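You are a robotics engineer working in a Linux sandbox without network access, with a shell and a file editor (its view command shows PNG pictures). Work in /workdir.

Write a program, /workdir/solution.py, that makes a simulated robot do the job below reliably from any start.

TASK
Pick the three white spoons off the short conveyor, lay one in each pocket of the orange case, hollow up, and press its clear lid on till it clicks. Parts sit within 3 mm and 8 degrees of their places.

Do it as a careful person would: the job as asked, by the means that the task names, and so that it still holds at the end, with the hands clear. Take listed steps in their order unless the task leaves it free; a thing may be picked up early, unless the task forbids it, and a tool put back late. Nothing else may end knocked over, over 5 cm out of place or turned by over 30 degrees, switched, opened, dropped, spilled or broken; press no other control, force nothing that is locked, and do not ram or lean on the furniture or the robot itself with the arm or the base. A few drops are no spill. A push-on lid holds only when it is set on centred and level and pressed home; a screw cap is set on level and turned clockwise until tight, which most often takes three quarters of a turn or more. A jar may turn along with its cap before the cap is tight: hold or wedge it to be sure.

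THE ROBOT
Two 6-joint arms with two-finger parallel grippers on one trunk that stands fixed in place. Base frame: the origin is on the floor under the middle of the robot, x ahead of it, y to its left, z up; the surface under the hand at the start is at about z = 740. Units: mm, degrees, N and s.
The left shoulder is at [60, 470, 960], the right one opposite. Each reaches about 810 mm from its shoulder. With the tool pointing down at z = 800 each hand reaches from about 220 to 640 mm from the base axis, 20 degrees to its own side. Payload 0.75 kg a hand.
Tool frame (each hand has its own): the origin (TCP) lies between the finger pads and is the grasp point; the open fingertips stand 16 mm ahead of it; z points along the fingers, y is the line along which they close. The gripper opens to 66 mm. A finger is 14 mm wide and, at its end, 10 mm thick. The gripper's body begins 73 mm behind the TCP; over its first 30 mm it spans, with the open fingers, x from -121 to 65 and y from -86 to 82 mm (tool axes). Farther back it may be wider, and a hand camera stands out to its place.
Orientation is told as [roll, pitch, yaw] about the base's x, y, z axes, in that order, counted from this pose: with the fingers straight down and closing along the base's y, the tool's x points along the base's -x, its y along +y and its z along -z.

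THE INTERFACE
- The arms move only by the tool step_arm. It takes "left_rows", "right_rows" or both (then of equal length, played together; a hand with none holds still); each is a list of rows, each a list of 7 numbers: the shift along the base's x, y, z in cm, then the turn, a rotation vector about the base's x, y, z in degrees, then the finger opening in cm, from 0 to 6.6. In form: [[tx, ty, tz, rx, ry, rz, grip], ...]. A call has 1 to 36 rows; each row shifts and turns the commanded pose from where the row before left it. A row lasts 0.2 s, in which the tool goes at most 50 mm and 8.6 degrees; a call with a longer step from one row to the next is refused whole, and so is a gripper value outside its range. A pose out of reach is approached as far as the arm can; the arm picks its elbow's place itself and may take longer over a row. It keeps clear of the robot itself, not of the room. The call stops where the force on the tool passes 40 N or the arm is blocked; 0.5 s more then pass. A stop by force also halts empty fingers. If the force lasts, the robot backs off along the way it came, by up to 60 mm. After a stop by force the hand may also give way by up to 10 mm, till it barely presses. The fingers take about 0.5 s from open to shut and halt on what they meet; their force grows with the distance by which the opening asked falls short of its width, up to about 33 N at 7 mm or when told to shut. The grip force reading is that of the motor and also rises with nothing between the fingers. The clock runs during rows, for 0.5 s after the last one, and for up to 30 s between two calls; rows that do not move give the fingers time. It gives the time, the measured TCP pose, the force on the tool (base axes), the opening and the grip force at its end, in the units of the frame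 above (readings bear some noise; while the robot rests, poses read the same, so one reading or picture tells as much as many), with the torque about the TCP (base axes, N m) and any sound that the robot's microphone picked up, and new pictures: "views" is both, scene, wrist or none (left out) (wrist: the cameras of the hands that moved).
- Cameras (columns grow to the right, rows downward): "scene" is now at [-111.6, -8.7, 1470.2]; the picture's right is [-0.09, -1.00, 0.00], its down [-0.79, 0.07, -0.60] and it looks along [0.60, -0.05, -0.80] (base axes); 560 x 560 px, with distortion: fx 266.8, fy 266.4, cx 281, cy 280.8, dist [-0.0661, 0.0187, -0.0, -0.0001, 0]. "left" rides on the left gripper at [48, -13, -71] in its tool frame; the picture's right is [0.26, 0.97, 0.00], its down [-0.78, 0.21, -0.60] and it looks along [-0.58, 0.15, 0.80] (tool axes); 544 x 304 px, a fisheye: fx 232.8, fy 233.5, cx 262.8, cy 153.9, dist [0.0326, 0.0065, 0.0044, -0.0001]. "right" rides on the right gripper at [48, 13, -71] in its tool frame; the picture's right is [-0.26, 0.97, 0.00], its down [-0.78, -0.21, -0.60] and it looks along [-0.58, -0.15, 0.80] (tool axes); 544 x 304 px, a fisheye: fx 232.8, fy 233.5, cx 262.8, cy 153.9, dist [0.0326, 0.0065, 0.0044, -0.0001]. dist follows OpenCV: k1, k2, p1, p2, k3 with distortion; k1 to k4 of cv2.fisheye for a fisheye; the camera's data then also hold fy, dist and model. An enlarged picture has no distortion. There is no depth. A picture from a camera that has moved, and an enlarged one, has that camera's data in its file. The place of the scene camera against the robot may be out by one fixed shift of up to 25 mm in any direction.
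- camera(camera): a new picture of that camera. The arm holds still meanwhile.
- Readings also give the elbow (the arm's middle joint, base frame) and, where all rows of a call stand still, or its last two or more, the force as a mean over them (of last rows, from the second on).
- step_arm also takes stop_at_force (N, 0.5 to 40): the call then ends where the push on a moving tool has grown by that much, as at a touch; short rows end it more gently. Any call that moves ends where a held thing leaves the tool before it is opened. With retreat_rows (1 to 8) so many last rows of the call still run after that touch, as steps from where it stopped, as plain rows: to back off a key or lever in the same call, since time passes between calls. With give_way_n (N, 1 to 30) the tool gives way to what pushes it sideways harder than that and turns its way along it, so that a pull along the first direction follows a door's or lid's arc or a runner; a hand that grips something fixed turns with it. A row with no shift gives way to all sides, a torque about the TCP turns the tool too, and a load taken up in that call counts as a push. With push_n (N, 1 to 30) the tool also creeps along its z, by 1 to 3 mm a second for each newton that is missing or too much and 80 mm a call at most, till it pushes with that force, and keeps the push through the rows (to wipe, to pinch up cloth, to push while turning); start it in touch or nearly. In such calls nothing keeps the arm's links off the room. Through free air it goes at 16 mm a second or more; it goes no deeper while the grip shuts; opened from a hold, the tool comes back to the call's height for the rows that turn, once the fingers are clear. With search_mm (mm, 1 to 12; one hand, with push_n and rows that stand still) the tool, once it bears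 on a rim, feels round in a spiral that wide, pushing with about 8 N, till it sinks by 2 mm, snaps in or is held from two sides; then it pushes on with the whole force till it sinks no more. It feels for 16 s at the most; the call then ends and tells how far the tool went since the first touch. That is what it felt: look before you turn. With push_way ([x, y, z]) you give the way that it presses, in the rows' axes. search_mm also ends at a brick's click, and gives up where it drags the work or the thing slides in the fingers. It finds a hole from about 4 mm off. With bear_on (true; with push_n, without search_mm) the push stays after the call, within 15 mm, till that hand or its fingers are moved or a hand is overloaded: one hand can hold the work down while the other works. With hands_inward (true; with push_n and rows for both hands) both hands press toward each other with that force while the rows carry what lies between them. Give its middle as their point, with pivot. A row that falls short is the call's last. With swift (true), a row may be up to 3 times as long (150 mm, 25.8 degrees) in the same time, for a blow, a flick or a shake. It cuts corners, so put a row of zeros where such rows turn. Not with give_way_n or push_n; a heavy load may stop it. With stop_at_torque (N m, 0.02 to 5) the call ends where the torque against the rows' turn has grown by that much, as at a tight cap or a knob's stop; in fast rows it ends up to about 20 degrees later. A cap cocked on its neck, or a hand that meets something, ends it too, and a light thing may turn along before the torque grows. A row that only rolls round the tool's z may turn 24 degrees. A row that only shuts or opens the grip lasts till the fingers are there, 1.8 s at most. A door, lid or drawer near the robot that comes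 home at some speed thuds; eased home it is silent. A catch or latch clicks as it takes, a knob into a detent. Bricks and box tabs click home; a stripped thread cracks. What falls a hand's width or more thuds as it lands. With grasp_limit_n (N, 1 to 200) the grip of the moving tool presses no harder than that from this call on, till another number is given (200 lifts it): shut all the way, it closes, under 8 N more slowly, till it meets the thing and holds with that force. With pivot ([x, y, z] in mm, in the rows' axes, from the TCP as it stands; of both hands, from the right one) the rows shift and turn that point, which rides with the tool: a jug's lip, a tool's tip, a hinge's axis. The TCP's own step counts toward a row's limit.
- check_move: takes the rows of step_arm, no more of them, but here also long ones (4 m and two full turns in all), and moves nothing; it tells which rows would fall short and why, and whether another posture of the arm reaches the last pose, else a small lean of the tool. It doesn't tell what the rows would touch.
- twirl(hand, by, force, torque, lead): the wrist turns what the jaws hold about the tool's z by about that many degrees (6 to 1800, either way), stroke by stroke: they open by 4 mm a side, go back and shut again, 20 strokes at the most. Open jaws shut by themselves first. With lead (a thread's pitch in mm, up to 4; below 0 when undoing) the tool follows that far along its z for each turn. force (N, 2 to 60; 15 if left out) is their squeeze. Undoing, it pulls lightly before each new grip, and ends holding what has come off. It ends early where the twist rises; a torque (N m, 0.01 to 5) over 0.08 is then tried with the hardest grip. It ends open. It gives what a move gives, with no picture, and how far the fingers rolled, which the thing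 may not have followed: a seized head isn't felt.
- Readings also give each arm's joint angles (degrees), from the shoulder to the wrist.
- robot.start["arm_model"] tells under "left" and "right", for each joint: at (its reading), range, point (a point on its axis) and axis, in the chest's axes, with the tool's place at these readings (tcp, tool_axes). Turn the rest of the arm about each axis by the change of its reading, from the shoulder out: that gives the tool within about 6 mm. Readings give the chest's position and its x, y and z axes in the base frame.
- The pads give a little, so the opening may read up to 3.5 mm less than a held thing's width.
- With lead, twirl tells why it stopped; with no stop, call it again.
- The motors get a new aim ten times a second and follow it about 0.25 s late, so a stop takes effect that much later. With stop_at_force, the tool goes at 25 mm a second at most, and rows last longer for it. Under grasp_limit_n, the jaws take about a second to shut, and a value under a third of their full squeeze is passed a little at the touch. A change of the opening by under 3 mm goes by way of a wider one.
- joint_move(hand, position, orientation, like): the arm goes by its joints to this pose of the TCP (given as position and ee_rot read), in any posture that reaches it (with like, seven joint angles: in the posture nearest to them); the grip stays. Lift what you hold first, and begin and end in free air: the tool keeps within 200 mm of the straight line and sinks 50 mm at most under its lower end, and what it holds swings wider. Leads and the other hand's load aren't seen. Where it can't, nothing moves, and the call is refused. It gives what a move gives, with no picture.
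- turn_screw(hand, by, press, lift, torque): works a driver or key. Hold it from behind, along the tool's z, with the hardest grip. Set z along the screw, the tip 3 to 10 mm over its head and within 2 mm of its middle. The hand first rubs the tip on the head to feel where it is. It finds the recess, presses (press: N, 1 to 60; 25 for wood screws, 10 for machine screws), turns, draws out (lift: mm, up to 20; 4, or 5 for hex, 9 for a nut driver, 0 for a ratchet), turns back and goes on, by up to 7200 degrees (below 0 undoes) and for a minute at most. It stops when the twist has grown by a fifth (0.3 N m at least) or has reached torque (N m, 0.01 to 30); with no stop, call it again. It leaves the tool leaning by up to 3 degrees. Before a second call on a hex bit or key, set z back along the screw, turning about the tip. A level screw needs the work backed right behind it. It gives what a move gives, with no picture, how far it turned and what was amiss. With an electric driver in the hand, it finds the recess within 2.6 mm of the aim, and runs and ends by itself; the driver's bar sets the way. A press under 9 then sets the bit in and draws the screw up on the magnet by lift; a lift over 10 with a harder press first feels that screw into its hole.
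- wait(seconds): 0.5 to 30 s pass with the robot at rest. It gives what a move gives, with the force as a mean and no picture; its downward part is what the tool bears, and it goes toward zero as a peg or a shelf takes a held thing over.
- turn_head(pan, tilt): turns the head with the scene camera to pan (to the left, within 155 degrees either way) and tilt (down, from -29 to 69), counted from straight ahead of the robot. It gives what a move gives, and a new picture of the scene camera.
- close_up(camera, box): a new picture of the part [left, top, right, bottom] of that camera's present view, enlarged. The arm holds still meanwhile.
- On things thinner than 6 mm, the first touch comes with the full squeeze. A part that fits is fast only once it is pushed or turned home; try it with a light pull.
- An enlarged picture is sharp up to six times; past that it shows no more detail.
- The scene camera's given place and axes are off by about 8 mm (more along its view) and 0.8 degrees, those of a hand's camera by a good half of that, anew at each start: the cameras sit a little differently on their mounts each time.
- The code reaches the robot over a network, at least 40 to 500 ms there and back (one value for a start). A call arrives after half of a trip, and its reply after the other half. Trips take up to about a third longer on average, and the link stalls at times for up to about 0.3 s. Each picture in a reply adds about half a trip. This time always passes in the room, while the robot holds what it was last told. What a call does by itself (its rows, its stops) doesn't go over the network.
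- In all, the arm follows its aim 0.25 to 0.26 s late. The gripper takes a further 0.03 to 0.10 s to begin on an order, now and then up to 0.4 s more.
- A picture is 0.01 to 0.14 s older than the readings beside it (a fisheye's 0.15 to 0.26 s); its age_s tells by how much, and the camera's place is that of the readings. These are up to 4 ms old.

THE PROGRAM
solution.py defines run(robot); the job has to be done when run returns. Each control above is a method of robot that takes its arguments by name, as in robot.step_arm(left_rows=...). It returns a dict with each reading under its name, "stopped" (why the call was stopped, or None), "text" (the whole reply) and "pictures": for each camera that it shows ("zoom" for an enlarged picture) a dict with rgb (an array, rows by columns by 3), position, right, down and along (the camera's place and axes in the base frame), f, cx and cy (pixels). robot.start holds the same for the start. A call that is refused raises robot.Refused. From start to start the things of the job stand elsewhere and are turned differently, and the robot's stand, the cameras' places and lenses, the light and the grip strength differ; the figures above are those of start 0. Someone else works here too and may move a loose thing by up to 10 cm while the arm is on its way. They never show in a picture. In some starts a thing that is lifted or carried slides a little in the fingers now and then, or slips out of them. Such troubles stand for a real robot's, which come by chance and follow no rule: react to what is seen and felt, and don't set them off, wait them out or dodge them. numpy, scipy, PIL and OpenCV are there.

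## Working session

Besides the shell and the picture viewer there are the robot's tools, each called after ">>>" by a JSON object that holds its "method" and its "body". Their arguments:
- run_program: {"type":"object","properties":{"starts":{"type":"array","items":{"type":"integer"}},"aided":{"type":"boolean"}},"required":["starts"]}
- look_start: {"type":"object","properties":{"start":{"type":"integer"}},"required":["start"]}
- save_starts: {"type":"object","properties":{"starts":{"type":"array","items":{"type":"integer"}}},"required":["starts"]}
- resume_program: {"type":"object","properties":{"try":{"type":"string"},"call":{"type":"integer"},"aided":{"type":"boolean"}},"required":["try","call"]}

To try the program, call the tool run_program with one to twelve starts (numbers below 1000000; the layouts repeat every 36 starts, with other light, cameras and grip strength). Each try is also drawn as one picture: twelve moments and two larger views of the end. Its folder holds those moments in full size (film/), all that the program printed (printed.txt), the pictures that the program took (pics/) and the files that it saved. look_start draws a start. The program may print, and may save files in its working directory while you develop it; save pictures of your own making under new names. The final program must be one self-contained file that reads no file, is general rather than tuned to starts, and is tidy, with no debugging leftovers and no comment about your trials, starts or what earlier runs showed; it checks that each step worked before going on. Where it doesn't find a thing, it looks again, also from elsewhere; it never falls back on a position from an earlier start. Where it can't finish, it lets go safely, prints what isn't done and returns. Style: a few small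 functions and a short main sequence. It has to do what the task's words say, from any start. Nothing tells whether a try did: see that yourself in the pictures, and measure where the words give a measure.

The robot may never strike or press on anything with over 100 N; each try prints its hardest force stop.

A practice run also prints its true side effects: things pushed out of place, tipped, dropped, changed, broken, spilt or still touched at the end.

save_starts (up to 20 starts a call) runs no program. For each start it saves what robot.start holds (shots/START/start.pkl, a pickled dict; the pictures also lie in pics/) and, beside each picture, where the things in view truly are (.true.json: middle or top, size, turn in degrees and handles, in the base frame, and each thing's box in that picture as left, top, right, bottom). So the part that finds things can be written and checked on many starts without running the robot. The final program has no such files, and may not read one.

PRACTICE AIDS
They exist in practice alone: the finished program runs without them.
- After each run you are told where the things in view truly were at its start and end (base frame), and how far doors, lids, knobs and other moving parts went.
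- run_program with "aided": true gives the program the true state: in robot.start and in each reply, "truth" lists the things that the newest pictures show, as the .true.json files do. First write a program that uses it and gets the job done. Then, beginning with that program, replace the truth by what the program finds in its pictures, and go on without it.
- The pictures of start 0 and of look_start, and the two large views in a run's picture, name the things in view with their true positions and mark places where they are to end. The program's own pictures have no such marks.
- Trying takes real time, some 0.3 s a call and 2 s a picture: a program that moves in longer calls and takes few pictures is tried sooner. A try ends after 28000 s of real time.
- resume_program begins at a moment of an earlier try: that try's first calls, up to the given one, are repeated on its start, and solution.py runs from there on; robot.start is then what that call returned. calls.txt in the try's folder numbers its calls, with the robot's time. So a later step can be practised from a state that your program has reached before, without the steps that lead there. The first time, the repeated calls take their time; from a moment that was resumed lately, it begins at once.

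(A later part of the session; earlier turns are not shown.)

View /workdir/pics/m1.png

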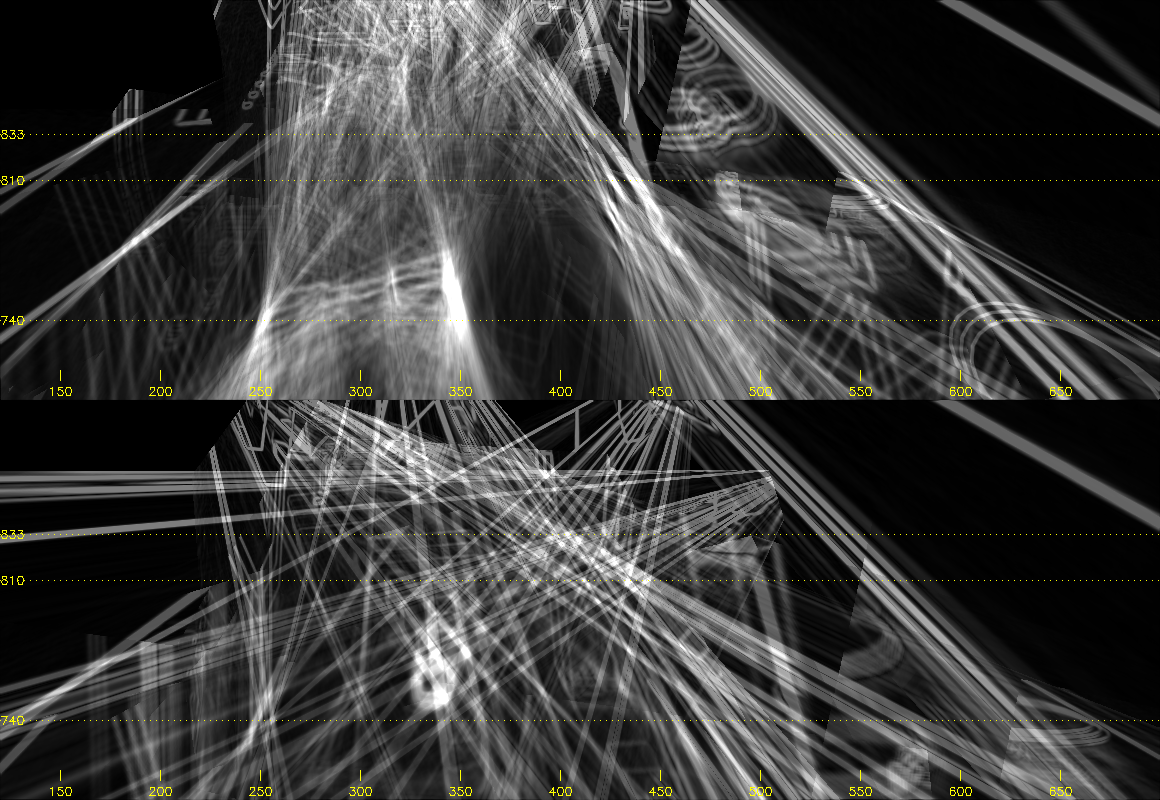

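View /workdir/pics/m.png

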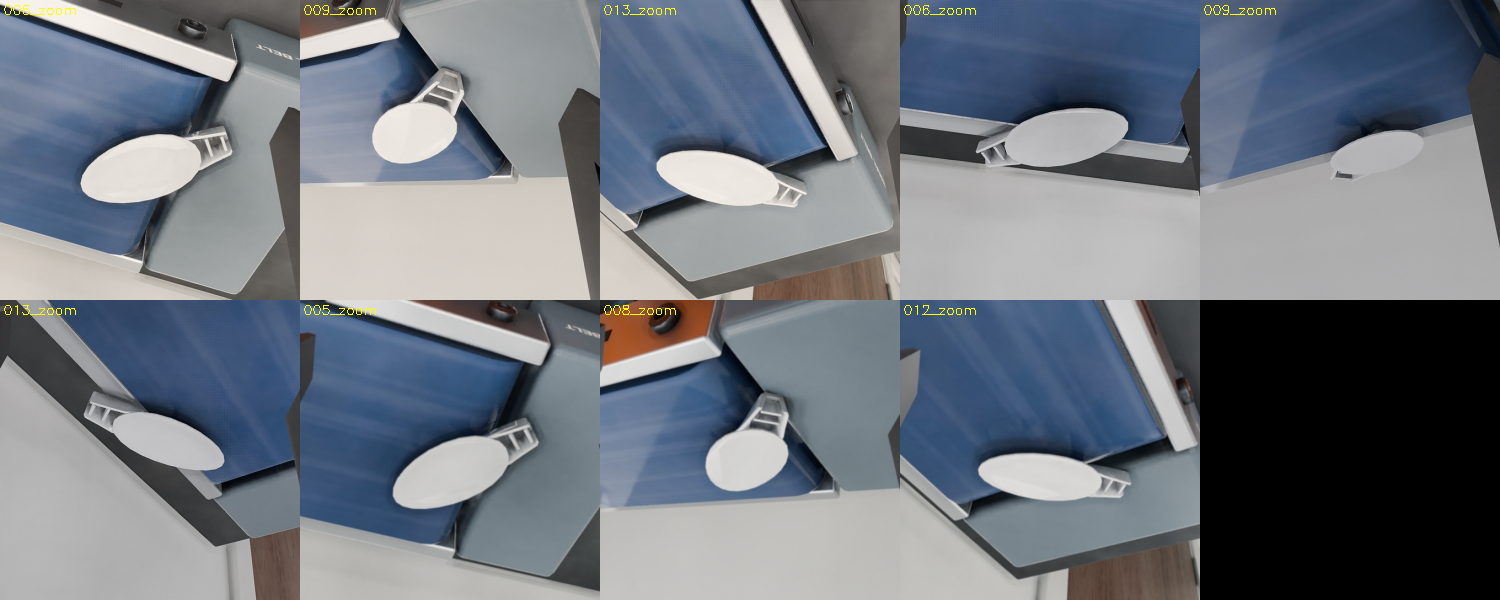

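```bash
cd /workdir; ls; ls dev runs | head -80; cat dev/common.py
```

```text
dev
pics
runs
shots
solution.py
start0
dev:
X.pkl
ba1.py
cal.py
calib_data.py
calib_model.py
casefit.py
common.py
e1.py
e2.py
e3.py
e4.py
e5.py
env.py
fingfit.py
fingfit2.py
fingfit3.py
lidfit.py
mont.py
reach.py
shapefit.py
spoonfit.py
vis.py

runs:
002_start1
004_start0
005_start1
006_start1
007_start1
007_start15
007_start19
008_start1
009_start3
009_start30
009_start33
import numpy as np, pickle, cv2
from scipy.spatial.transform import Rotation as Rot
R0=np.diag([-1.,1,-1])
def rot(rpy): return Rot.from_euler('xyz',rpy,degrees=True).as_matrix()@R0
def rpy(R): return Rot.from_matrix(R@R0).as_euler('xyz',degrees=True)
def rv(v): return Rot.from_rotvec(v,degrees=True).as_matrix()
LOG=[]
class Bot:
    def __init__(s,robot):
        s.r=robot; s.last=robot.start
        s.cmd={h:s.pose(h) for h in('left','right')}; s.grip={'left':66,'right':66}
        s.n=0
    def pose(s,h): return np.array(s.last[h+'_position'],float),rot(s.last[h+'_ee_rot'])
    def take(s,r,tag=''):
        s.n+=1
        if 'time_s' in r and ('left_position' in r or 'right_position' in r): s.last={**s.last,**r}
        LOG.append((tag,r,{k:v for k,v in s.last.items() if k not in('pictures','text','arm_model')},dict(s.cmd)))
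        return r
    def go(s,h,p,R,grip=None,step=25,ang=6,hold=1,tag='',**kw):
        p0,Rc=s.cmd[h]; p=np.array(p,float)
        if grip is not None: s.grip[h]=grip
        w=Rot.from_matrix(R@Rc.T).as_rotvec(degrees=True); d=p-p0
        n=int(max(1,np.ceil(np.linalg.norm(d)/step),np.ceil(np.linalg.norm(w)/ang)))
        rows=[[*(d/n/10),*(w/n),s.grip[h]/10]]*n+[[0,0,0,0,0,0,s.grip[h]/10]]*hold
        s.cmd[h]=(p,R)
        for i in range(0,len(rows),36):
            r=s.take(s.r.step_arm(**{h+'_rows':[[float(x) for x in q] for q in rows[i:i+36]]},**kw),tag)
        pm,Rm=s.pose(h)
        print(s.n,tag,h,'t',r['time_s'],'cmd',p.round(1),rpy(R).round(1),'err',(pm-p).round(1),Rot.from_matrix(Rm@R.T).as_rotvec(degrees=True).round(1),'F',r[h+'_ft_force'],'w',r[h+'_gripper_width'],r[h+'_gripper_force'],'q',r[h+'_joint angles'],r['stopped'] or '')
        return r
    def zoom(s,cam,box,tag=''):
        return s.take(s.r.close_up(camera=cam,box=[int(x) for x in box]),tag)
    def pic(s,cam,tag=''):
        return s.take(s.r.camera(camera=cam),tag)
def save(): pickle.dump(LOG,open('log.pkl','wb'))
def thing(st,name): return [t for t in st['truth'] if t['name']==name]
def camR(h):
    sg=1 if h=='left' else -1
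    M=np.array([[.26*sg,.97,0],[-.78,.21*sg,-.6],[-.58,.15*sg,.8]]).T
    u,_,vt=np.linalg.svd(M); return u@vt, np.array([48,-13*sg,-71.])
T7=np.array([[0,0,1],[0,1,0],[-1,0,0.]])
LO=np.array([-175,-104,2,-175,-105,-175.]); HI=np.array([175,70,178,175,126,175.])
def fk(q,h):
    sg=1 if h=='left' else -1
    R=rv([0,0,-sg*q[0]])@rv([0,q[1],0]); p=np.array([60,470.*sg,960])+R@[60,0,300]
    R=R@rv([0,q[2]-90,0]); p=p+R@[300,0,0]
    R=R@rv([-sg*q[3],0,0])@rv([0,q[4],0])@rv([-sg*q[5],0,0])
    return p+R@[199.5,0,0],R@T7
def ik(p,R,h):
    sg=1 if h=='left' else -1
    w=p-R[:,2]*199.5-[60,470.*sg,960]; r=np.hypot(w[0],w[1]); d=np.linalg.norm(w); a=np.hypot(60,300)
    if d>=a+300: return None
    q0=-sg*np.degrees(np.arctan2(w[1],w[0]))
    al=np.degrees(np.arccos((a*a+d*d-300**2)/(2*a*d))); bend=180-np.degrees(np.arccos((a*a+300**2-d*d)/(600*a)))
    off=np.degrees(np.arctan2(60,300))
    q1=90-np.degrees(np.arctan2(w[2],r))-al-off; q2=bend+off
    M=(rv([0,0,-sg*q0])@rv([0,q1+q2-90,0])).T@R@T7.T
    e=Rot.from_matrix(M).as_euler('XYX',degrees=True)
    return np.array([q0,q1,q2,-sg*e[0],e[1],-sg*e[2]])
def joints(r,h): return np.delete(r[h+'_joint angles'],2)
def jgo(b,h,p,R,grip=None,tag='',**kw):
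    """joint-space path"""
    q0=ik(*b.cmd[h],h); q1=ik(np.array(p,float),R,h)
    if q1 is None or (q1<LO).any() or (q1>HI).any(): print('unreachable',tag,q1); return None
    return qgo(b,h,q1,grip,tag,**kw)
def qgo(b,h,q1,grip=None,tag='',hold=1,quiet=False,**kw):
    q0=ik(*b.cmd[h],h)
    if grip is not None: b.grip[h]=grip
    n=int(max(1,np.ceil(np.abs(q1-q0).dot([2,2,1.5,1,1,1])/8.4)))
    return qrows(b,h,[q0+(q1-q0)*(i+1)/n for i in range(n)]+[q1]*hold,tag,quiet,**kw)
def qrows(b,h,qs,tag='',quiet=False,**kw):
    rows=[]; p0,Rp=b.cmd[h]
    for q in qs:
        p,R=fk(q,h); rows.append([float(x) for x in[*((p-p0)/10),*Rot.from_matrix(R@Rp.T).as_rotvec(degrees=True),b.grip[h]/10]]); p0,Rp=p,R
    b.cmd[h]=(p0,Rp)
    for i in range(0,len(rows),36): r=b.take(b.r.step_arm(**{h+'_rows':rows[i:i+36]},**kw),tag)
    pm,Rm=b.pose(h); qm=ik(pm,Rm,h)
    if not quiet: print(b.n,tag,h[0],'t',r['time_s'],'q',qs[-1].round(1),'lag',(qm-qs[-1]).round(2) if qm is not None else None,'err',(pm-p0).round(1),'F',r[h+'_ft_force'],'w',r[h+'_gripper_width'],r['stopped'] or '')
    return r
def campose(b,h):
    p,R=b.pose(h); Rc,pc=camR(h); return p+R@pc,R@Rc
def box_for(b,h,tgt,half):
    p,R=campose(b,h); v=(np.array(tgt)-p)@R
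    th=np.arctan2(np.hypot(v[0],v[1]),v[2]); c=np.array([262.8,153.9])+233*th*(1+.0326*th**2)*v[:2]/np.hypot(v[0],v[1])
    half=min(half,150); c=np.clip(c,half,[544-half,304-half])
    return [c[0]-half,c[1]-half,c[0]+half,c[1]+half]
def view(b,h,tgt,dist,yaw,lean,tag,half,grip=None):
    Rc,pc=camR(h); R=rot([0,0,yaw])@rv([0,lean,0]); p=np.array(tgt)-(R@Rc)[:,2]*dist-R@pc
    if jgo(b,h,p,R,grip,tag): b.zoom(h,box_for(b,h,tgt,half),tag)
```

```bash
cd /workdir; cat dev/vis.py; cat dev/cal.py
```

```text
import numpy as np, cv2, json
from scipy.spatial.transform import Rotation as Rot
from scipy.ndimage import map_coordinates
def frame(p=(0,0,0),turn=(0,0,0)):
    T=np.eye(4); T[:3,:3]=Rot.from_rotvec(turn,degrees=True).as_matrix(); T[:3,3]=p; return T
def inv(T): return np.linalg.inv(T)
def apply(T,P): return np.asarray(P)@T[:3,:3].T+T[:3,3]
def delta(T): return np.r_[T[:3,3],Rot.from_matrix(T[:3,:3]).as_rotvec(degrees=True)]
def nudge(T,d):
    N=frame((0,0,0),d[3:])@T; N[:3,3]=T[:3,3]+d[:3]; return N
class Pic:
    def __init__(s,d):
        s.rgb=d['rgb']; s.f=d['f']; s.c=np.array([d['cx'],d['cy']])
        s.T=np.eye(4); s.T[:3,:3]=Rot.from_matrix(np.array([d['right'],d['down'],d['along']]).T).as_matrix(); s.T[:3,3]=d['position']
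    def px(s,P):
        q=apply(inv(s.T),P); return s.c+s.f*q[...,:2]/np.maximum(q[...,2:],1)
def load(f):
    d=json.load(open(f[:-4]+'.json')); d['rgb']=cv2.imread(f)[...,::-1]; return Pic(d)
def slab(a,b,z0,z1): return np.array([(x,y,z) for x in(-a,a) for y in(-b,b) for z in(z0,z1)],float)
def rim(pic,T,V,gap=6,idx=False):
    """samples along a closed polygon V (object frame): points, outward image normals"""
    uv=pic.px(apply(T,V)); e=np.roll(uv,-1,0)-uv; L=np.linalg.norm(e,axis=1)
    sg=np.sign(np.sum(uv[:,0]*e[:,1]-uv[:,1]*e[:,0]))
    n=np.minimum(np.round(L/gap),60).astype(int); i=np.repeat(np.arange(len(V)),n)
    t=np.concatenate([(np.arange(k)+.5)/max(k,1) for k in n])[:,None]
    P=V[i]*(1-t)+np.roll(V,-1,0)[i]*t
    N=sg*np.c_[e[i,1],-e[i,0]]/L[i,None]
    return (P,N,i,t) if idx else (P,N)
def hull(pic,T,V): return cv2.convexHull(pic.px(apply(T,V)).astype(np.float32),returnPoints=False)[:,0]
def mask(pic,T,solids,grow=0):
    m=np.zeros(pic.rgb.shape[:2],np.uint8)
    for V in solids: cv2.fillConvexPoly(m,np.round(np.clip(pic.px(apply(T,V[hull(pic,T,V)])),-2e4,2e4)*16).astype(np.int32),1,shift=4)
    return cv2.dilate(m,np.ones((2*grow+1,)*2,np.uint8)) if grow else m
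def at(im,uv,order=1,out=np.nan): return map_coordinates(im,[uv[...,1],uv[...,0]],order=order,cval=out)
def search(im,uv,N,r):
    """offset along N to the strongest fall of im, and its strength"""
    s=np.arange(-r-1,r+1.01,.5); v=at(im,uv[:,None]+s[None,:,None]*N[:,None])
    g=np.nan_to_num(v[:,:-2]-v[:,2:]); k=1+np.argmax(g[:,1:-1]*(1-.3*(s[2:-2]/r)**2),1); j=np.arange(len(k))
    a,b,c=g[j,k-1],g[j,k],g[j,k+1]
    return s[k+1]+.25*np.clip((c-a)/np.maximum(2*b-a-c,1e-6),-1,1),b
def draw(pic,T,polys,im=None,col=(0,255,0),k=2):
    if im is None: im=cv2.resize(np.ascontiguousarray(pic.rgb[...,::-1]),None,fx=k,fy=k,interpolation=cv2.INTER_CUBIC)
    for V in polys: cv2.polylines(im,[np.round(np.clip((pic.px(apply(T,V))+.5)*k-.5,-2e4,2e4)*16).astype(np.int32)],True,col,1,cv2.LINE_AA,4)
    return im

def ring(half):
    return [(-x,y) for x,y in half]+half[::-1]
def blocks(half,y):
    V=[(-92,y),(-92,half[0][1])]+[(x+k,v) for k in(-60,0,60) for x,v in ring(half)]+[(92,half[0][1]),(92,y)]
    return np.c_[V,np.full(len(V),21.)]
def orange(p):
    a=p.rgb.astype(np.float32); return cv2.GaussianBlur(np.clip((a[...,0]-a[...,2])/(a[...,0]+40)*255,10,70),(0,0),1)
CASE=dict(solids=[slab(96.3,46.3,2.5,13)]+[slab(92,w,13,21)+[0,y,0] for y,w in((29.6,12.4),(-28.25,13.75))],
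  faces=[blocks([(16.2,17.2),(13.05,26),(8.6,32),(3.9,35.5)],42),blocks([(13.9,-14.5),(9.55,-25),(7.25,-35.4)],-42)],
  outer=orange,inner=lambda p:cv2.GaussianBlur(p.rgb[...,2].astype(np.float32),(0,0),1))
def samples(pic,T,M,hide=None):
    m=mask(pic,T,M['solids']); out=[]
    for kind,polys in(('outer',[V[hull(pic,T,V)] for V in M['solids']]),('inner',M.get('faces',[]))):
        if not polys: continue
        P,N=map(np.concatenate,zip(*[rim(pic,T,V) for V in polys])); uv=pic.px(apply(T,P))
        ok=at(m,uv+2*N,0,2)==(kind=='inner')
        if hide is not None: ok&=at(hide,uv,0,1)==0
        out.append((kind,P[ok],N[ok]))
    return out
def fit(pic,M,T0,sig,hide=None,radii=(12,8,5,3,3),T=None,ims=None):
    ims=ims or {k:M[k](pic) for k in('outer','inner') if k in M}
    T=T0 if T is None else T
    for r in radii:
        S=samples(pic,T,M,hide); P=np.concatenate([s[1] for s in S]); N=np.concatenate([s[2] for s in S])
        if len(P)<20: return T,0,0
        o,st=np.concatenate([search(ims[k],pic.px(apply(T,p)),n,r) for k,p,n in S],1)
        q=pic.px(apply(T,P))+o[:,None]*N; w0=np.clip((st-1.5)/4,0,1)
        for it in range(4):
            uv=pic.px(apply(T,P)); e=((q-uv)*N).sum(1)
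            J=np.stack([((pic.px(apply(nudge(T,d*.01),P))-uv)*N).sum(1)*100 for d in np.eye(6)],1)
            w=w0/(1+(e/(r/(2+it)))**2)**2
            pr=np.r_[T0[:3,3]-T[:3,3],delta(T0@inv(T))[3:]]; Wp=np.diag(4/np.square(sig))
            T=nudge(T,np.linalg.solve(J.T@(w[:,None]*J)+Wp,J.T@(w*e)+Wp@pr))
    good=w0*(np.abs(e)<1.2)
    return T,good.mean(),good.sum()
def dark(p): return cv2.dilate(cv2.morphologyEx((p.rgb.max(2)<60).astype(np.uint8),cv2.MORPH_OPEN,np.ones((9,9))),np.ones((7,7)))
import pickle,sys,os
from vis import *
from common import fk,ik,rot
from scipy.optimize import least_squares
def FK(q,h):
    p,R=fk(q,h); T=np.eye(4); T[:3,:3]=R; T[:3,3]=p; return T
def solve(run,h):
    D=[d for d in pickle.load(open(f'/workdir/runs/{run}/D.pkl','rb')) if d['h']==h and d['sc']>.7]
    def res(x):
        out=[]
        for d in D:
            q=d['q']; V=FK(q+x[:6],h)@inv(FK(q,h))@d['H']@frame(x[6:9],x[9:12])@inv(d['H'])@d['V']; T=nudge(d['T'],[x[12],x[13],0,0,0,x[14]])
            out.append(np.r_[V[:3,3]-T[:3,3],delta(V@inv(T))[3:]]/[1,1,1,.3,.3,.3])
        return np.r_[np.ravel(out),x[:12]/[3,.3,.3,3,3,3,6,6,8,.5,.5,.5],x[12:]/.4]
    return least_squares(res,np.zeros(15),loss='soft_l1').x[:12]
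def true_pic(r,last,X):
    p=Pic(r['pictures']['zoom']); h=min(('left','right'),key=lambda h:np.linalg.norm(p.T[:3,3]-last[h+'_position']))
    H=np.eye(4); H[:3,:3]=rot(last[h+'_ee_rot']); H[:3,3]=last[h+'_position']; q=np.delete(last[h+'_joint angles'],2); x=X[h]
    p.H=FK(q+x[:6],h)@inv(FK(q,h))@H; p.mount=frame(x[6:9],x[9:12])@inv(H)@p.T; p.T=p.H@p.mount; p.h=h; p.w=last[h+'_gripper_width']
    return p
if __name__=='__main__':
    X={s:{h:solve(f'007_start{s}',h) for h in('left','right')} for s in(1,19,15)}
    pickle.dump(X,open('X.pkl','wb'))
    for s in X:
        for h in X[s]: print(s,h,X[s][h].round(2))
```

```bash
cd /workdir; cat dev/fingfit3.py; echo ------; cat dev/spoonfit.py; echo -----; cat dev/lidfit.py; echo ----; cat dev/casefit.py; echo; echo ----; cat dev/reach.py; echo ---; cat dev/e4.py
```

```text
from shapefit import *
from cal import *
X=pickle.load(open('X.pkl','rb')); pics=[]; grp=[]
for run,s in(('006_start1',1),('007_start1',1),('007_start19',19),('007_start15',15)):
    for tag,r,last,cmd in pickle.load(open(f'/workdir/runs/{run}/log.pkl','rb')):
        if tag.startswith('fing') and 'zoom' in r['pictures']:
            p=true_pic(r,last,X[s]); p.T=p.mount
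            if p.w>10: pics.append(p); grp.append((s,p.h))
names=dict(xa=8,xb=-2,th=1.7,yi=0,xa2=17,xb2=-19,yi2=4.6,yi3=4.6,yo2=22,yo3=17,zt=16)
def model(g,k):
    z=g['zt'];V=np.array([(g['xa'],g['yi'],z),(g['xb'],g['yi'],z),(g['xa'],g['yi']+g['th'],z),(g['xb'],g['yi']+g['th'],z),(g['xa2'],g['yi2'],-30),(g['xb2'],g['yi3'],-30),(g['xa2'],g['yo2'],-30),(g['xb2'],g['yo3'],-30)])+[0,pics[k].w/2,0]
    return [V,V*[1,-1,1]]
ims=[cv2.GaussianBlur(-p.rgb.mean(2).astype(np.float32),(0,0),1) for p in pics]
first=[grp.index(g) for g in grp]
def extra(g,d): return np.concatenate([(d[k]-d[first[k]])*[3,3,3,5,5,5] for k in range(len(pics)) if k!=first[k] for _ in range(6)])
g,Ts,out=shapefit(names,model,pics,ims,[np.eye(4)]*len(pics),extra,(15,10,8,6,6,4,3,3),sig=(1,1,1,.2,.2,.2),thr=15,wp=.1)
for T,gg in zip(Ts,grp): print(gg,delta(T).round(2))
mont([draw(pics[k],np.eye(4),[V[hull(pics[k],np.eye(4),V)] for V in model(g,k)],out[k],(0,0,255)) for k in(10,11,12,13)],4,450,'/workdir/pics/m.png')
for k in(8,9,10,11,12,13): print(pics[k].f,pics[k].c,pics[k].w,pics[k].T[:3].round(2).tolist())
------
from shapefit import *
names=dict(a=27.57,b=17,x0=6.43,egg=-.1,xk=-34.5,wn=10.4,wk=6.3,zn=7.5,zk=7.5,we=3.5,ze=0,wbn=6)
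def model(g,k=0):
    t=np.radians(np.arange(0,360,15)); E=np.c_[34-g['a']+g['a']*np.cos(t),17*np.sin(t)*(1+g['egg']*np.cos(t)),np.full(len(t),8.)]
    H=[]
    for s in(-1,1): H+=[(-14,s*g['wn'],g['zn']),(g['xk'],s*g['wk'],g['zk']),(g['xk'],s*g['we'],g['ze']),(-14,s*g['wbn'],1)]
    return [np.r_[E,E*[1,.97,0]+[0,0,7.2]],np.array(H)]
fs=['066','068','072','078','081','083']
pics=[load(f'/workdir/runs/006_start1/pics/{f}_zoom.png') for f in fs]
ims=[cv2.GaussianBlur(np.minimum(p.rgb[...,0],110).astype(np.float32)*.7+.3*p.rgb[...,0],(0,0),1) for p in pics]
T=frame((504,137,810),(0,0,-62)); 
Ts=[grid(p,nudge(T,[0,0,-7,-3.4,3,2]),model(names),(p.rgb[...,0]>110)*2.-1,20,2) for p in pics]
g,Ts,out=shapefit(names,model,pics,ims,Ts,lambda g,d:[],(12,10,10,10,6,4,3,3))
for U in Ts: print(delta(U@inv(T))[3:].round(1),(U[:3,3]-T[:3,3]).round(1))
mont(out,3,400,'/workdir/pics/m1.png')
-----
from shapefit import *
from cal import *
X=pickle.load(open('X.pkl','rb'))
pics=[true_pic(r,last,X[1]) for tag,r,last,cmd in pickle.load(open('/workdir/runs/006_start1/log.pkl','rb')) if tag=='lid' and 'zoom' in r['pictures']][:5]
T=frame((341,-258,740),(0,0,95))
def rbox(a,b,z0,z1,r,rb=0):
    V=[]
    for z,i in((z0,r*rb),(z0+r*rb+.01,0),(z1-r,0),(z1-.3*r,.3*r),(z1,r)):
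        for sx in(-1,1):
            for sy in(-1,1): V+=[(sx*(a-i),sy*(b-r),z),(sx*(a-r),sy*(b-i),z),(sx*(a-.3*r-.7*i),sy*(b-.3*r-.7*i),z)]
    return np.array(V)
names=dict(a=20,b=8,z0=14,z1=34,r=2,rb=.5)
g,Ts,out=shapefit(names,lambda g,k:[rbox(**g)],pics,[orange(p) for p in pics],[T]*5,lambda g,d:[],(8,6,4,3,3),sig=(.5,.5,.3,.1,.1,.2),wp=.2)
for U in Ts: print((U[:3,3]-T[:3,3]).round(1),delta(U@inv(T))[3:].round(1))
names=dict(a=95.5,b=45.5,z0=0,z1=12)
g,Ts,out2=shapefit(names,lambda g,k:[slab(**g)],pics,[cv2.GaussianBlur(p.rgb.mean(2).astype(np.float32),(0,0),1) for p in pics],Ts,lambda g,d:[],(8,6,4,3,3),sig=(.5,.5,.3,.1,.1,.2),wp=.2,thr=2,hide=[dark(p) for p in pics])
for U in Ts: print((U[:3,3]-T[:3,3]).round(1),delta(U@inv(T))[3:].round(1))
mont([np.maximum(a,b) for a,b in zip(out,out2)][::2]+[out2[3]],2,700,'/workdir/pics/m.png')
----
from shapefit import *
names=dict(Li=91.8,Wi=41.7,yb=17,yh=-15,pitch=60,wb=16.3,wh=14.2,we=7.2,ye=-35.6,hb=13.5,yt=35.2,wt=3.7,zb=1,w1=13,w2=8.5,w3=9.5,Wb=45.8,Lb=95.8)
def faces(g):
    out=[]
    for half,side in(([(g['wb'],g['yb']),(g['w1'],26),(g['w2'],32),(g['wt'],g['yt'])],1),([(g['wh'],g['yh']),(g['w3'],-25),(g['we'],g['ye'])],-1)):
        notch=[(-x,y) for x,y in half]+half[::-1]
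        V=[(-g['Li'],side*g['Wi']),(-g['Li'],half[0][1])]+[(x+k*g['pitch'],y) for k in(-1,0,1) for x,y in notch]+[(g['Li'],half[0][1]),(g['Li'],side*g['Wi'])]
        out.append(np.c_[V,np.full(len(V),21.)])
    return out
def model(g,k=0):
    return [slab(g['Lb'],g['Wb'],g['zb'],g['hb'])]+[np.array([(x,y,z) for x in(-g['Li'],g['Li']) for y in ys for z in(g['hb'],21)]) for ys in((g['yb'],g['Wi']),(g['yh'],-g['Wi']))]
def orange(p):
    a=p.rgb.astype(np.float32); return cv2.GaussianBlur((a[...,0]-a[...,2])/(a[...,0]+40)*255,(0,0),1)
if __name__=='__main__':
    fs=['006','008','015','018','022','025','029','040']
    pics=[load(f'/workdir/runs/005_start1/pics/{f}_zoom.png') for f in fs]
    ims=[orange(p) for p in pics]; ims=[np.minimum(i,70) for i in ims]; ims2=[cv2.GaussianBlur(p.rgb[...,2].astype(np.float32),(0,0),1) for p in pics]
    T=frame((325,54,740),(0,0,75)); 
    hide=[cv2.dilate(cv2.morphologyEx((p.rgb.max(2)<55).astype(np.uint8),cv2.MORPH_OPEN,np.ones((9,9))),np.ones((9,9))) for p in pics]
    Ts=[grid(p,nudge(T,[0,0,-3,-2.1,4,2.5]),model(names),((i>40)*2.-1)*(1-h),24,2) for p,i,h in zip(pics,ims,hide)]
    g,Ts,out=shapefit(names,model,pics,ims,Ts,lambda g,d:[5*(g['pitch']-60)]*20,(12,9,6,4,3,3),faces=faces,ims2=ims2,hide=hide,thr=3)
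    for U in Ts: print(delta(U@inv(T))[3:].round(1),(U[:3,3]-T[:3,3]).round(1))
    mont(out[:2]+out[3:5],2,700,'/workdir/pics/m1.png')

----
import json,sys
from common import *
q=np.array([53.3,49.3,49,19.1,105,40]); print(ik(*fk(q,'left'),'left'),ik(*fk(q,'right'),'right'))
def tool(yaw,lean,flip):
    # lean>0: fingers point toward the object's +x
    return rv([0,0,yaw])@rv([0,-lean,0])@rv([0,0,180*flip])@R0
def ok(p,R,h,m=585):
    sg=1 if h=='left' else -1
    if np.linalg.norm(p-R[:,2]*199.5-[60,470.*sg,960])>m: return False
    q=ik(p,R,h)
    return (q>LO+4).all() and (q<HI-2).all()
def u(a): return np.array([np.cos(np.radians(a)),np.sin(np.radians(a)),0])
for s in range(36):
    t=json.load(open(f'/workdir/shots/{s}/pics/000_scene.true.json'))['things']
    c=[x for x in t if x['name']=='spoon case'][0]
    out=[]
    for sp in [x for x in t if x['name']=='long spoon']:
        best={}
        for h in('left','right'):
            for lean in sorted(range(-50,51,5),key=abs):
                for fl in(0,1):
                    R=tool(sp['yaw'],lean,fl); p=np.array([*sp['centre'][:2],815])+4*u(sp['yaw'])-R[:,2]*11
                    if not ok(p,R,h): continue
                    best.setdefault('pick'+h[0],lean)
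                    for k in(-1,0,1):
                        R2=tool(c['yaw']+90,lean,fl); p2=np.array([*c['centre'][:2],759])+4*u(c['yaw']+90)+k*60*u(c['yaw'])*np.sign(c['yaw'])-R2[:,2]*11
                        if ok(p2,R2,h): best.setdefault(h[0]+str(k),lean)
        out.append(' '.join(f'{k}:{v}' for k,v in best.items()) if 'l1' not in best or best['l1'] or best.get('l-1')!=0 else 'easyL')
    l=[x for x in t if x['name']=='case lid'][0]
    best={}
    for h in('left','right'):
        for lean in sorted(range(-50,51,5),key=abs):
            for fl in(0,1):
                R=tool(l['yaw']%180,lean,fl); R2=tool(c['yaw']%180,lean,fl)
                if ok(np.array([*l['centre'][:2],762])-R[:,2]*8,R,h) and ok(np.array([*c['centre'][:2],776])-R2[:,2]*8,R2,h): best.setdefault(h[0],lean)
    print(s,' | '.join(out),'|| lid',best)
---
def run(robot):
    b=Bot(robot); h='left'
    def show(tag):
        pm,Rm=b.pose(h); pc,Rc=b.cmd[h]; r=b.last
        print(f'{tag:10s}','dq',(ik(pm,Rm,h)-q0).round(2),'dp',(pm-p0).round(1),'F',r[h+'_ft_force'],r[h+'_wrist_torque'])
    for p0,R in(([380,100,900],rot([0,0,0])),([520,20,900],rot([0,-25,0])@rv([0,0,170]))):
        p0=np.array(p0,float); q0=ik(p0,R,h); print('q0',q0.round(1))
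        qgo(b,h,q0,quiet=True); show('arrive')
        b.take(robot.wait(seconds=3)); show('wait3')
        for j,a in enumerate((1.5,3,3,4,4,4)):
            e=np.eye(6)[j]
            for s in(1,-1):
                qrows(b,h,[q0+s*a*e]*3+[q0+s*a*e*.5,q0,q0],quiet=True); show(f'j{j} from {s}')
        for amp in(1,2):
          for s in(1,-1):
            A=np.array([.7,1,1,1.5,1.5,1.5])*amp*s
            qrows(b,h,[q0+A*k*(-1)**i for i,k in enumerate(np.linspace(1,.2,8)) for _ in range(2)]+[q0],quiet=True); show(f'dither{amp*s}')
    save()
```

View /workdir/start0/pics/000_scene.png

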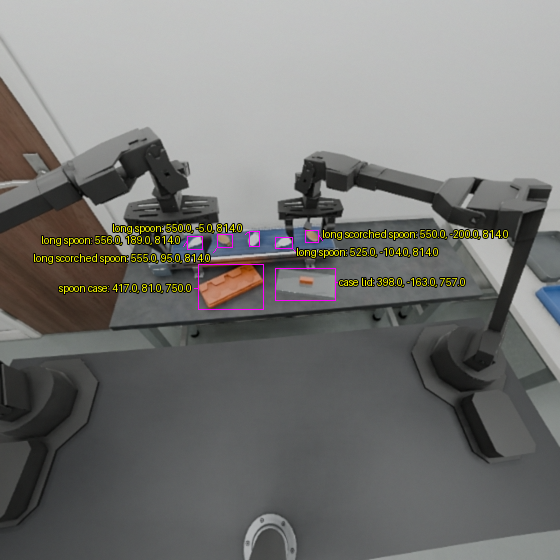

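```bash
cd /workdir; cat dev/mont.py; cat dev/shapefit.py; ls runs/006_start1/pics | grep png | tr '\n' ' '; python3 dev/mont.py 3 500 runs/006_start1/pics/{066,072,081}_zoom.png runs/005_start1/pics/{006,022,040}_zoom.png; cat shots/0/pics/000_scene.true.json | head -c 2500
```

```text
import sys,cv2,numpy as np
def mont(fs,cols,size,out):
    ims=[]
    for f in fs:
        im=cv2.imread(f) if isinstance(f,str) else f
        s=size/max(im.shape[:2]); im=cv2.resize(im,None,fx=s,fy=s,interpolation=cv2.INTER_AREA if s<1 else cv2.INTER_CUBIC)
        if isinstance(f,str): cv2.putText(im,f.split('/')[-1][:-4],(3,14),0,0.45,(0,255,255),1)
        ims.append(im)
    H=max(i.shape[0] for i in ims)
    ims=[cv2.copyMakeBorder(i,0,H-i.shape[0],0,size-i.shape[1],0) for i in ims]
    while len(ims)%cols: ims.append(ims[0]*0)
    cv2.imwrite(out,np.vstack([np.hstack(ims[i:i+cols]) for i in range(0,len(ims),cols)]))
if __name__=='__main__':
    mont(sys.argv[3:],int(sys.argv[1]),int(sys.argv[2]),'/workdir/pics/m.png')
from vis import *
from scipy.optimize import least_squares
from mont import mont
def shapefit(names,model,pics,ims,T0,extra,radii,sig=(30,30,8,3,3,10),faces=None,ims2=None,hide=None,thr=4,wp=.5):
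    x=np.array(list(names.values()),float); x0=x.copy(); ds=np.zeros((len(pics),6))
    def allm(g,k): return model(g,k)+(faces(g) if faces else [])
    for r in radii:
        g=dict(zip(names,x)); obs=[]
        for k,(p,im) in enumerate(zip(pics,ims)):
            M=model(g,k); T=nudge(T0[k],ds[k]); m=mask(p,T,M)
            for j,V in enumerate(allm(g,k)):
                solid=j<len(M)
                h=hull(p,T,V) if solid else np.arange(len(V)); P,N,i,t=rim(p,T,V[h],idx=True); uv=p.px(apply(T,P))
                if not len(P): continue
                o,st=search(im if solid else ims2[k],uv,N,r); ok=((at(m,uv+2*N,0,1)==0)==solid)&(st>thr)
                if hide is not None: ok&=at(hide[k],uv,0,1)==0
                obs.append((k,j,h[i[ok]],np.roll(h,-1)[i[ok]],t[ok],N[ok],(uv+o[:,None]*N)[ok]))
        def res(z):
            g=dict(zip(names,z)); d=z[len(names):].reshape(-1,6); out=[]
            Ms=[allm(g,k) for k in range(len(pics))]; Ts=[inv(pics[k].T)@nudge(T0[k],d[k]) for k in range(len(pics))]
            for k,j,a,b,t,N,q in obs:
                c=apply(Ts[k],Ms[k][j][a]*(1-t)+Ms[k][j][b]*t)
                out.append(((pics[k].c+pics[k].f*c[:,:2]/c[:,2:]-q)*N).sum(1))
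            return np.concatenate(out+[(z[:len(names)]-x0)*(wp if r<9 else 10),extra(g,d),(d/sig).ravel()])
        s=least_squares(res,np.r_[x,ds.ravel()],loss='soft_l1' if r>6 else 'cauchy',f_scale=r/4,max_nfev=12); x=s.x[:len(names)]; ds=s.x[len(names):].reshape(-1,6)
    print({k:round(float(v),2) for k,v in zip(names,x)},np.median(np.abs(s.fun)))
    g=dict(zip(names,x)); out=[]; Ts=[]
    for k,p in enumerate(pics):
        T=nudge(T0[k],ds[k]); Ts.append(T)
        out.append(draw(p,T,[V[hull(p,T,V)] for V in model(g,k)]+(faces(g) if faces else [])))
    return g,Ts,out
def grid(p,T,M,th,rng=24,st=3):
    best=None
    for dx in range(-rng,rng+1,st):
        for dy in range(-rng,rng+1,st):
            U=nudge(T,[dx,dy,0,0,0,0]); sc=th[mask(p,U,M)>0].sum()
            if best is None or sc>best[0]: best=(sc,U)
    return best[1]
000_left.png 000_right.png 000_scene.png 004_zoom.png 006_zoom.png 009_zoom.png 010_zoom.png 011_left.png 013_zoom.png 017_zoom.png 019_zoom.png 022_zoom.png 023_zoom.png 024_right.png 026_zoom.png 032_zoom.png 034_zoom.png 037_zoom.png 039_zoom.png 046_zoom.png 049_zoom.png 052_zoom.png 054_zoom.png 057_zoom.png 059_zoom.png 066_zoom.png 068_zoom.png 072_zoom.png 074_zoom.png 078_zoom.png 081_zoom.png 083_zoom.png {"time_s": 0.0, "things": [{"name": "spoon case", "centre": [417.0, 81.0, 750.0], "size": [192.0, 92.0, 21.0], "yaw": 116.0, "tilt": 0, "foot_top_z": [740.0, 761.0], "box": [198, 264, 263, 309]}, {"name": "long spoon", "centre": [556.0, 189.0, 814.0], "size": [68.0, 34.0, 8.0], "yaw": -52.0, "tilt": 0, "foot_top_z": [810.0, 818.0], "box": [187, 236, 202, 249]}, {"name": "long spoon", "centre": [550.0, -5.0, 814.0], "size": [68.0, 34.0, 8.0], "yaw": 162.0, "tilt": 0, "foot_top_z": [810.0, 818.0], "box": [249, 231, 259, 246]}, {"name":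 "long spoon", "centre": [525.0, -104.0, 814.0], "size": [68.0, 34.0, 8.0], "yaw": -65.0, "tilt": 0, "foot_top_z": [810.0, 818.0], "box": [275, 237, 292, 248]}, {"name": "case lid", "centre": [398.0, -163.0, 757.0], "size": [191.0, 91.0, 34.0], "yaw": -105.0, "tilt": 0, "foot_top_z": [740.0, 774.0], "box": [275, 268, 335, 300]}, {"name": "long scorched spoon", "centre": [550.0, -200.0, 814.0], "size": [68.0, 34.0, 8.0], "yaw": -160.0, "tilt": 0, "foot_top_z": [810.0, 818.0], "box": [305, 230, 318, 242]}, {"name": "long scorched spoon", "centre": [555.0, 95.0, 814.0], "size": [68.0, 34.0, 8.0], "yaw": 38.0, "tilt": 0, "foot_top_z": [810.0, 818.0], "box": [217, 234, 232, 247]}]}
```

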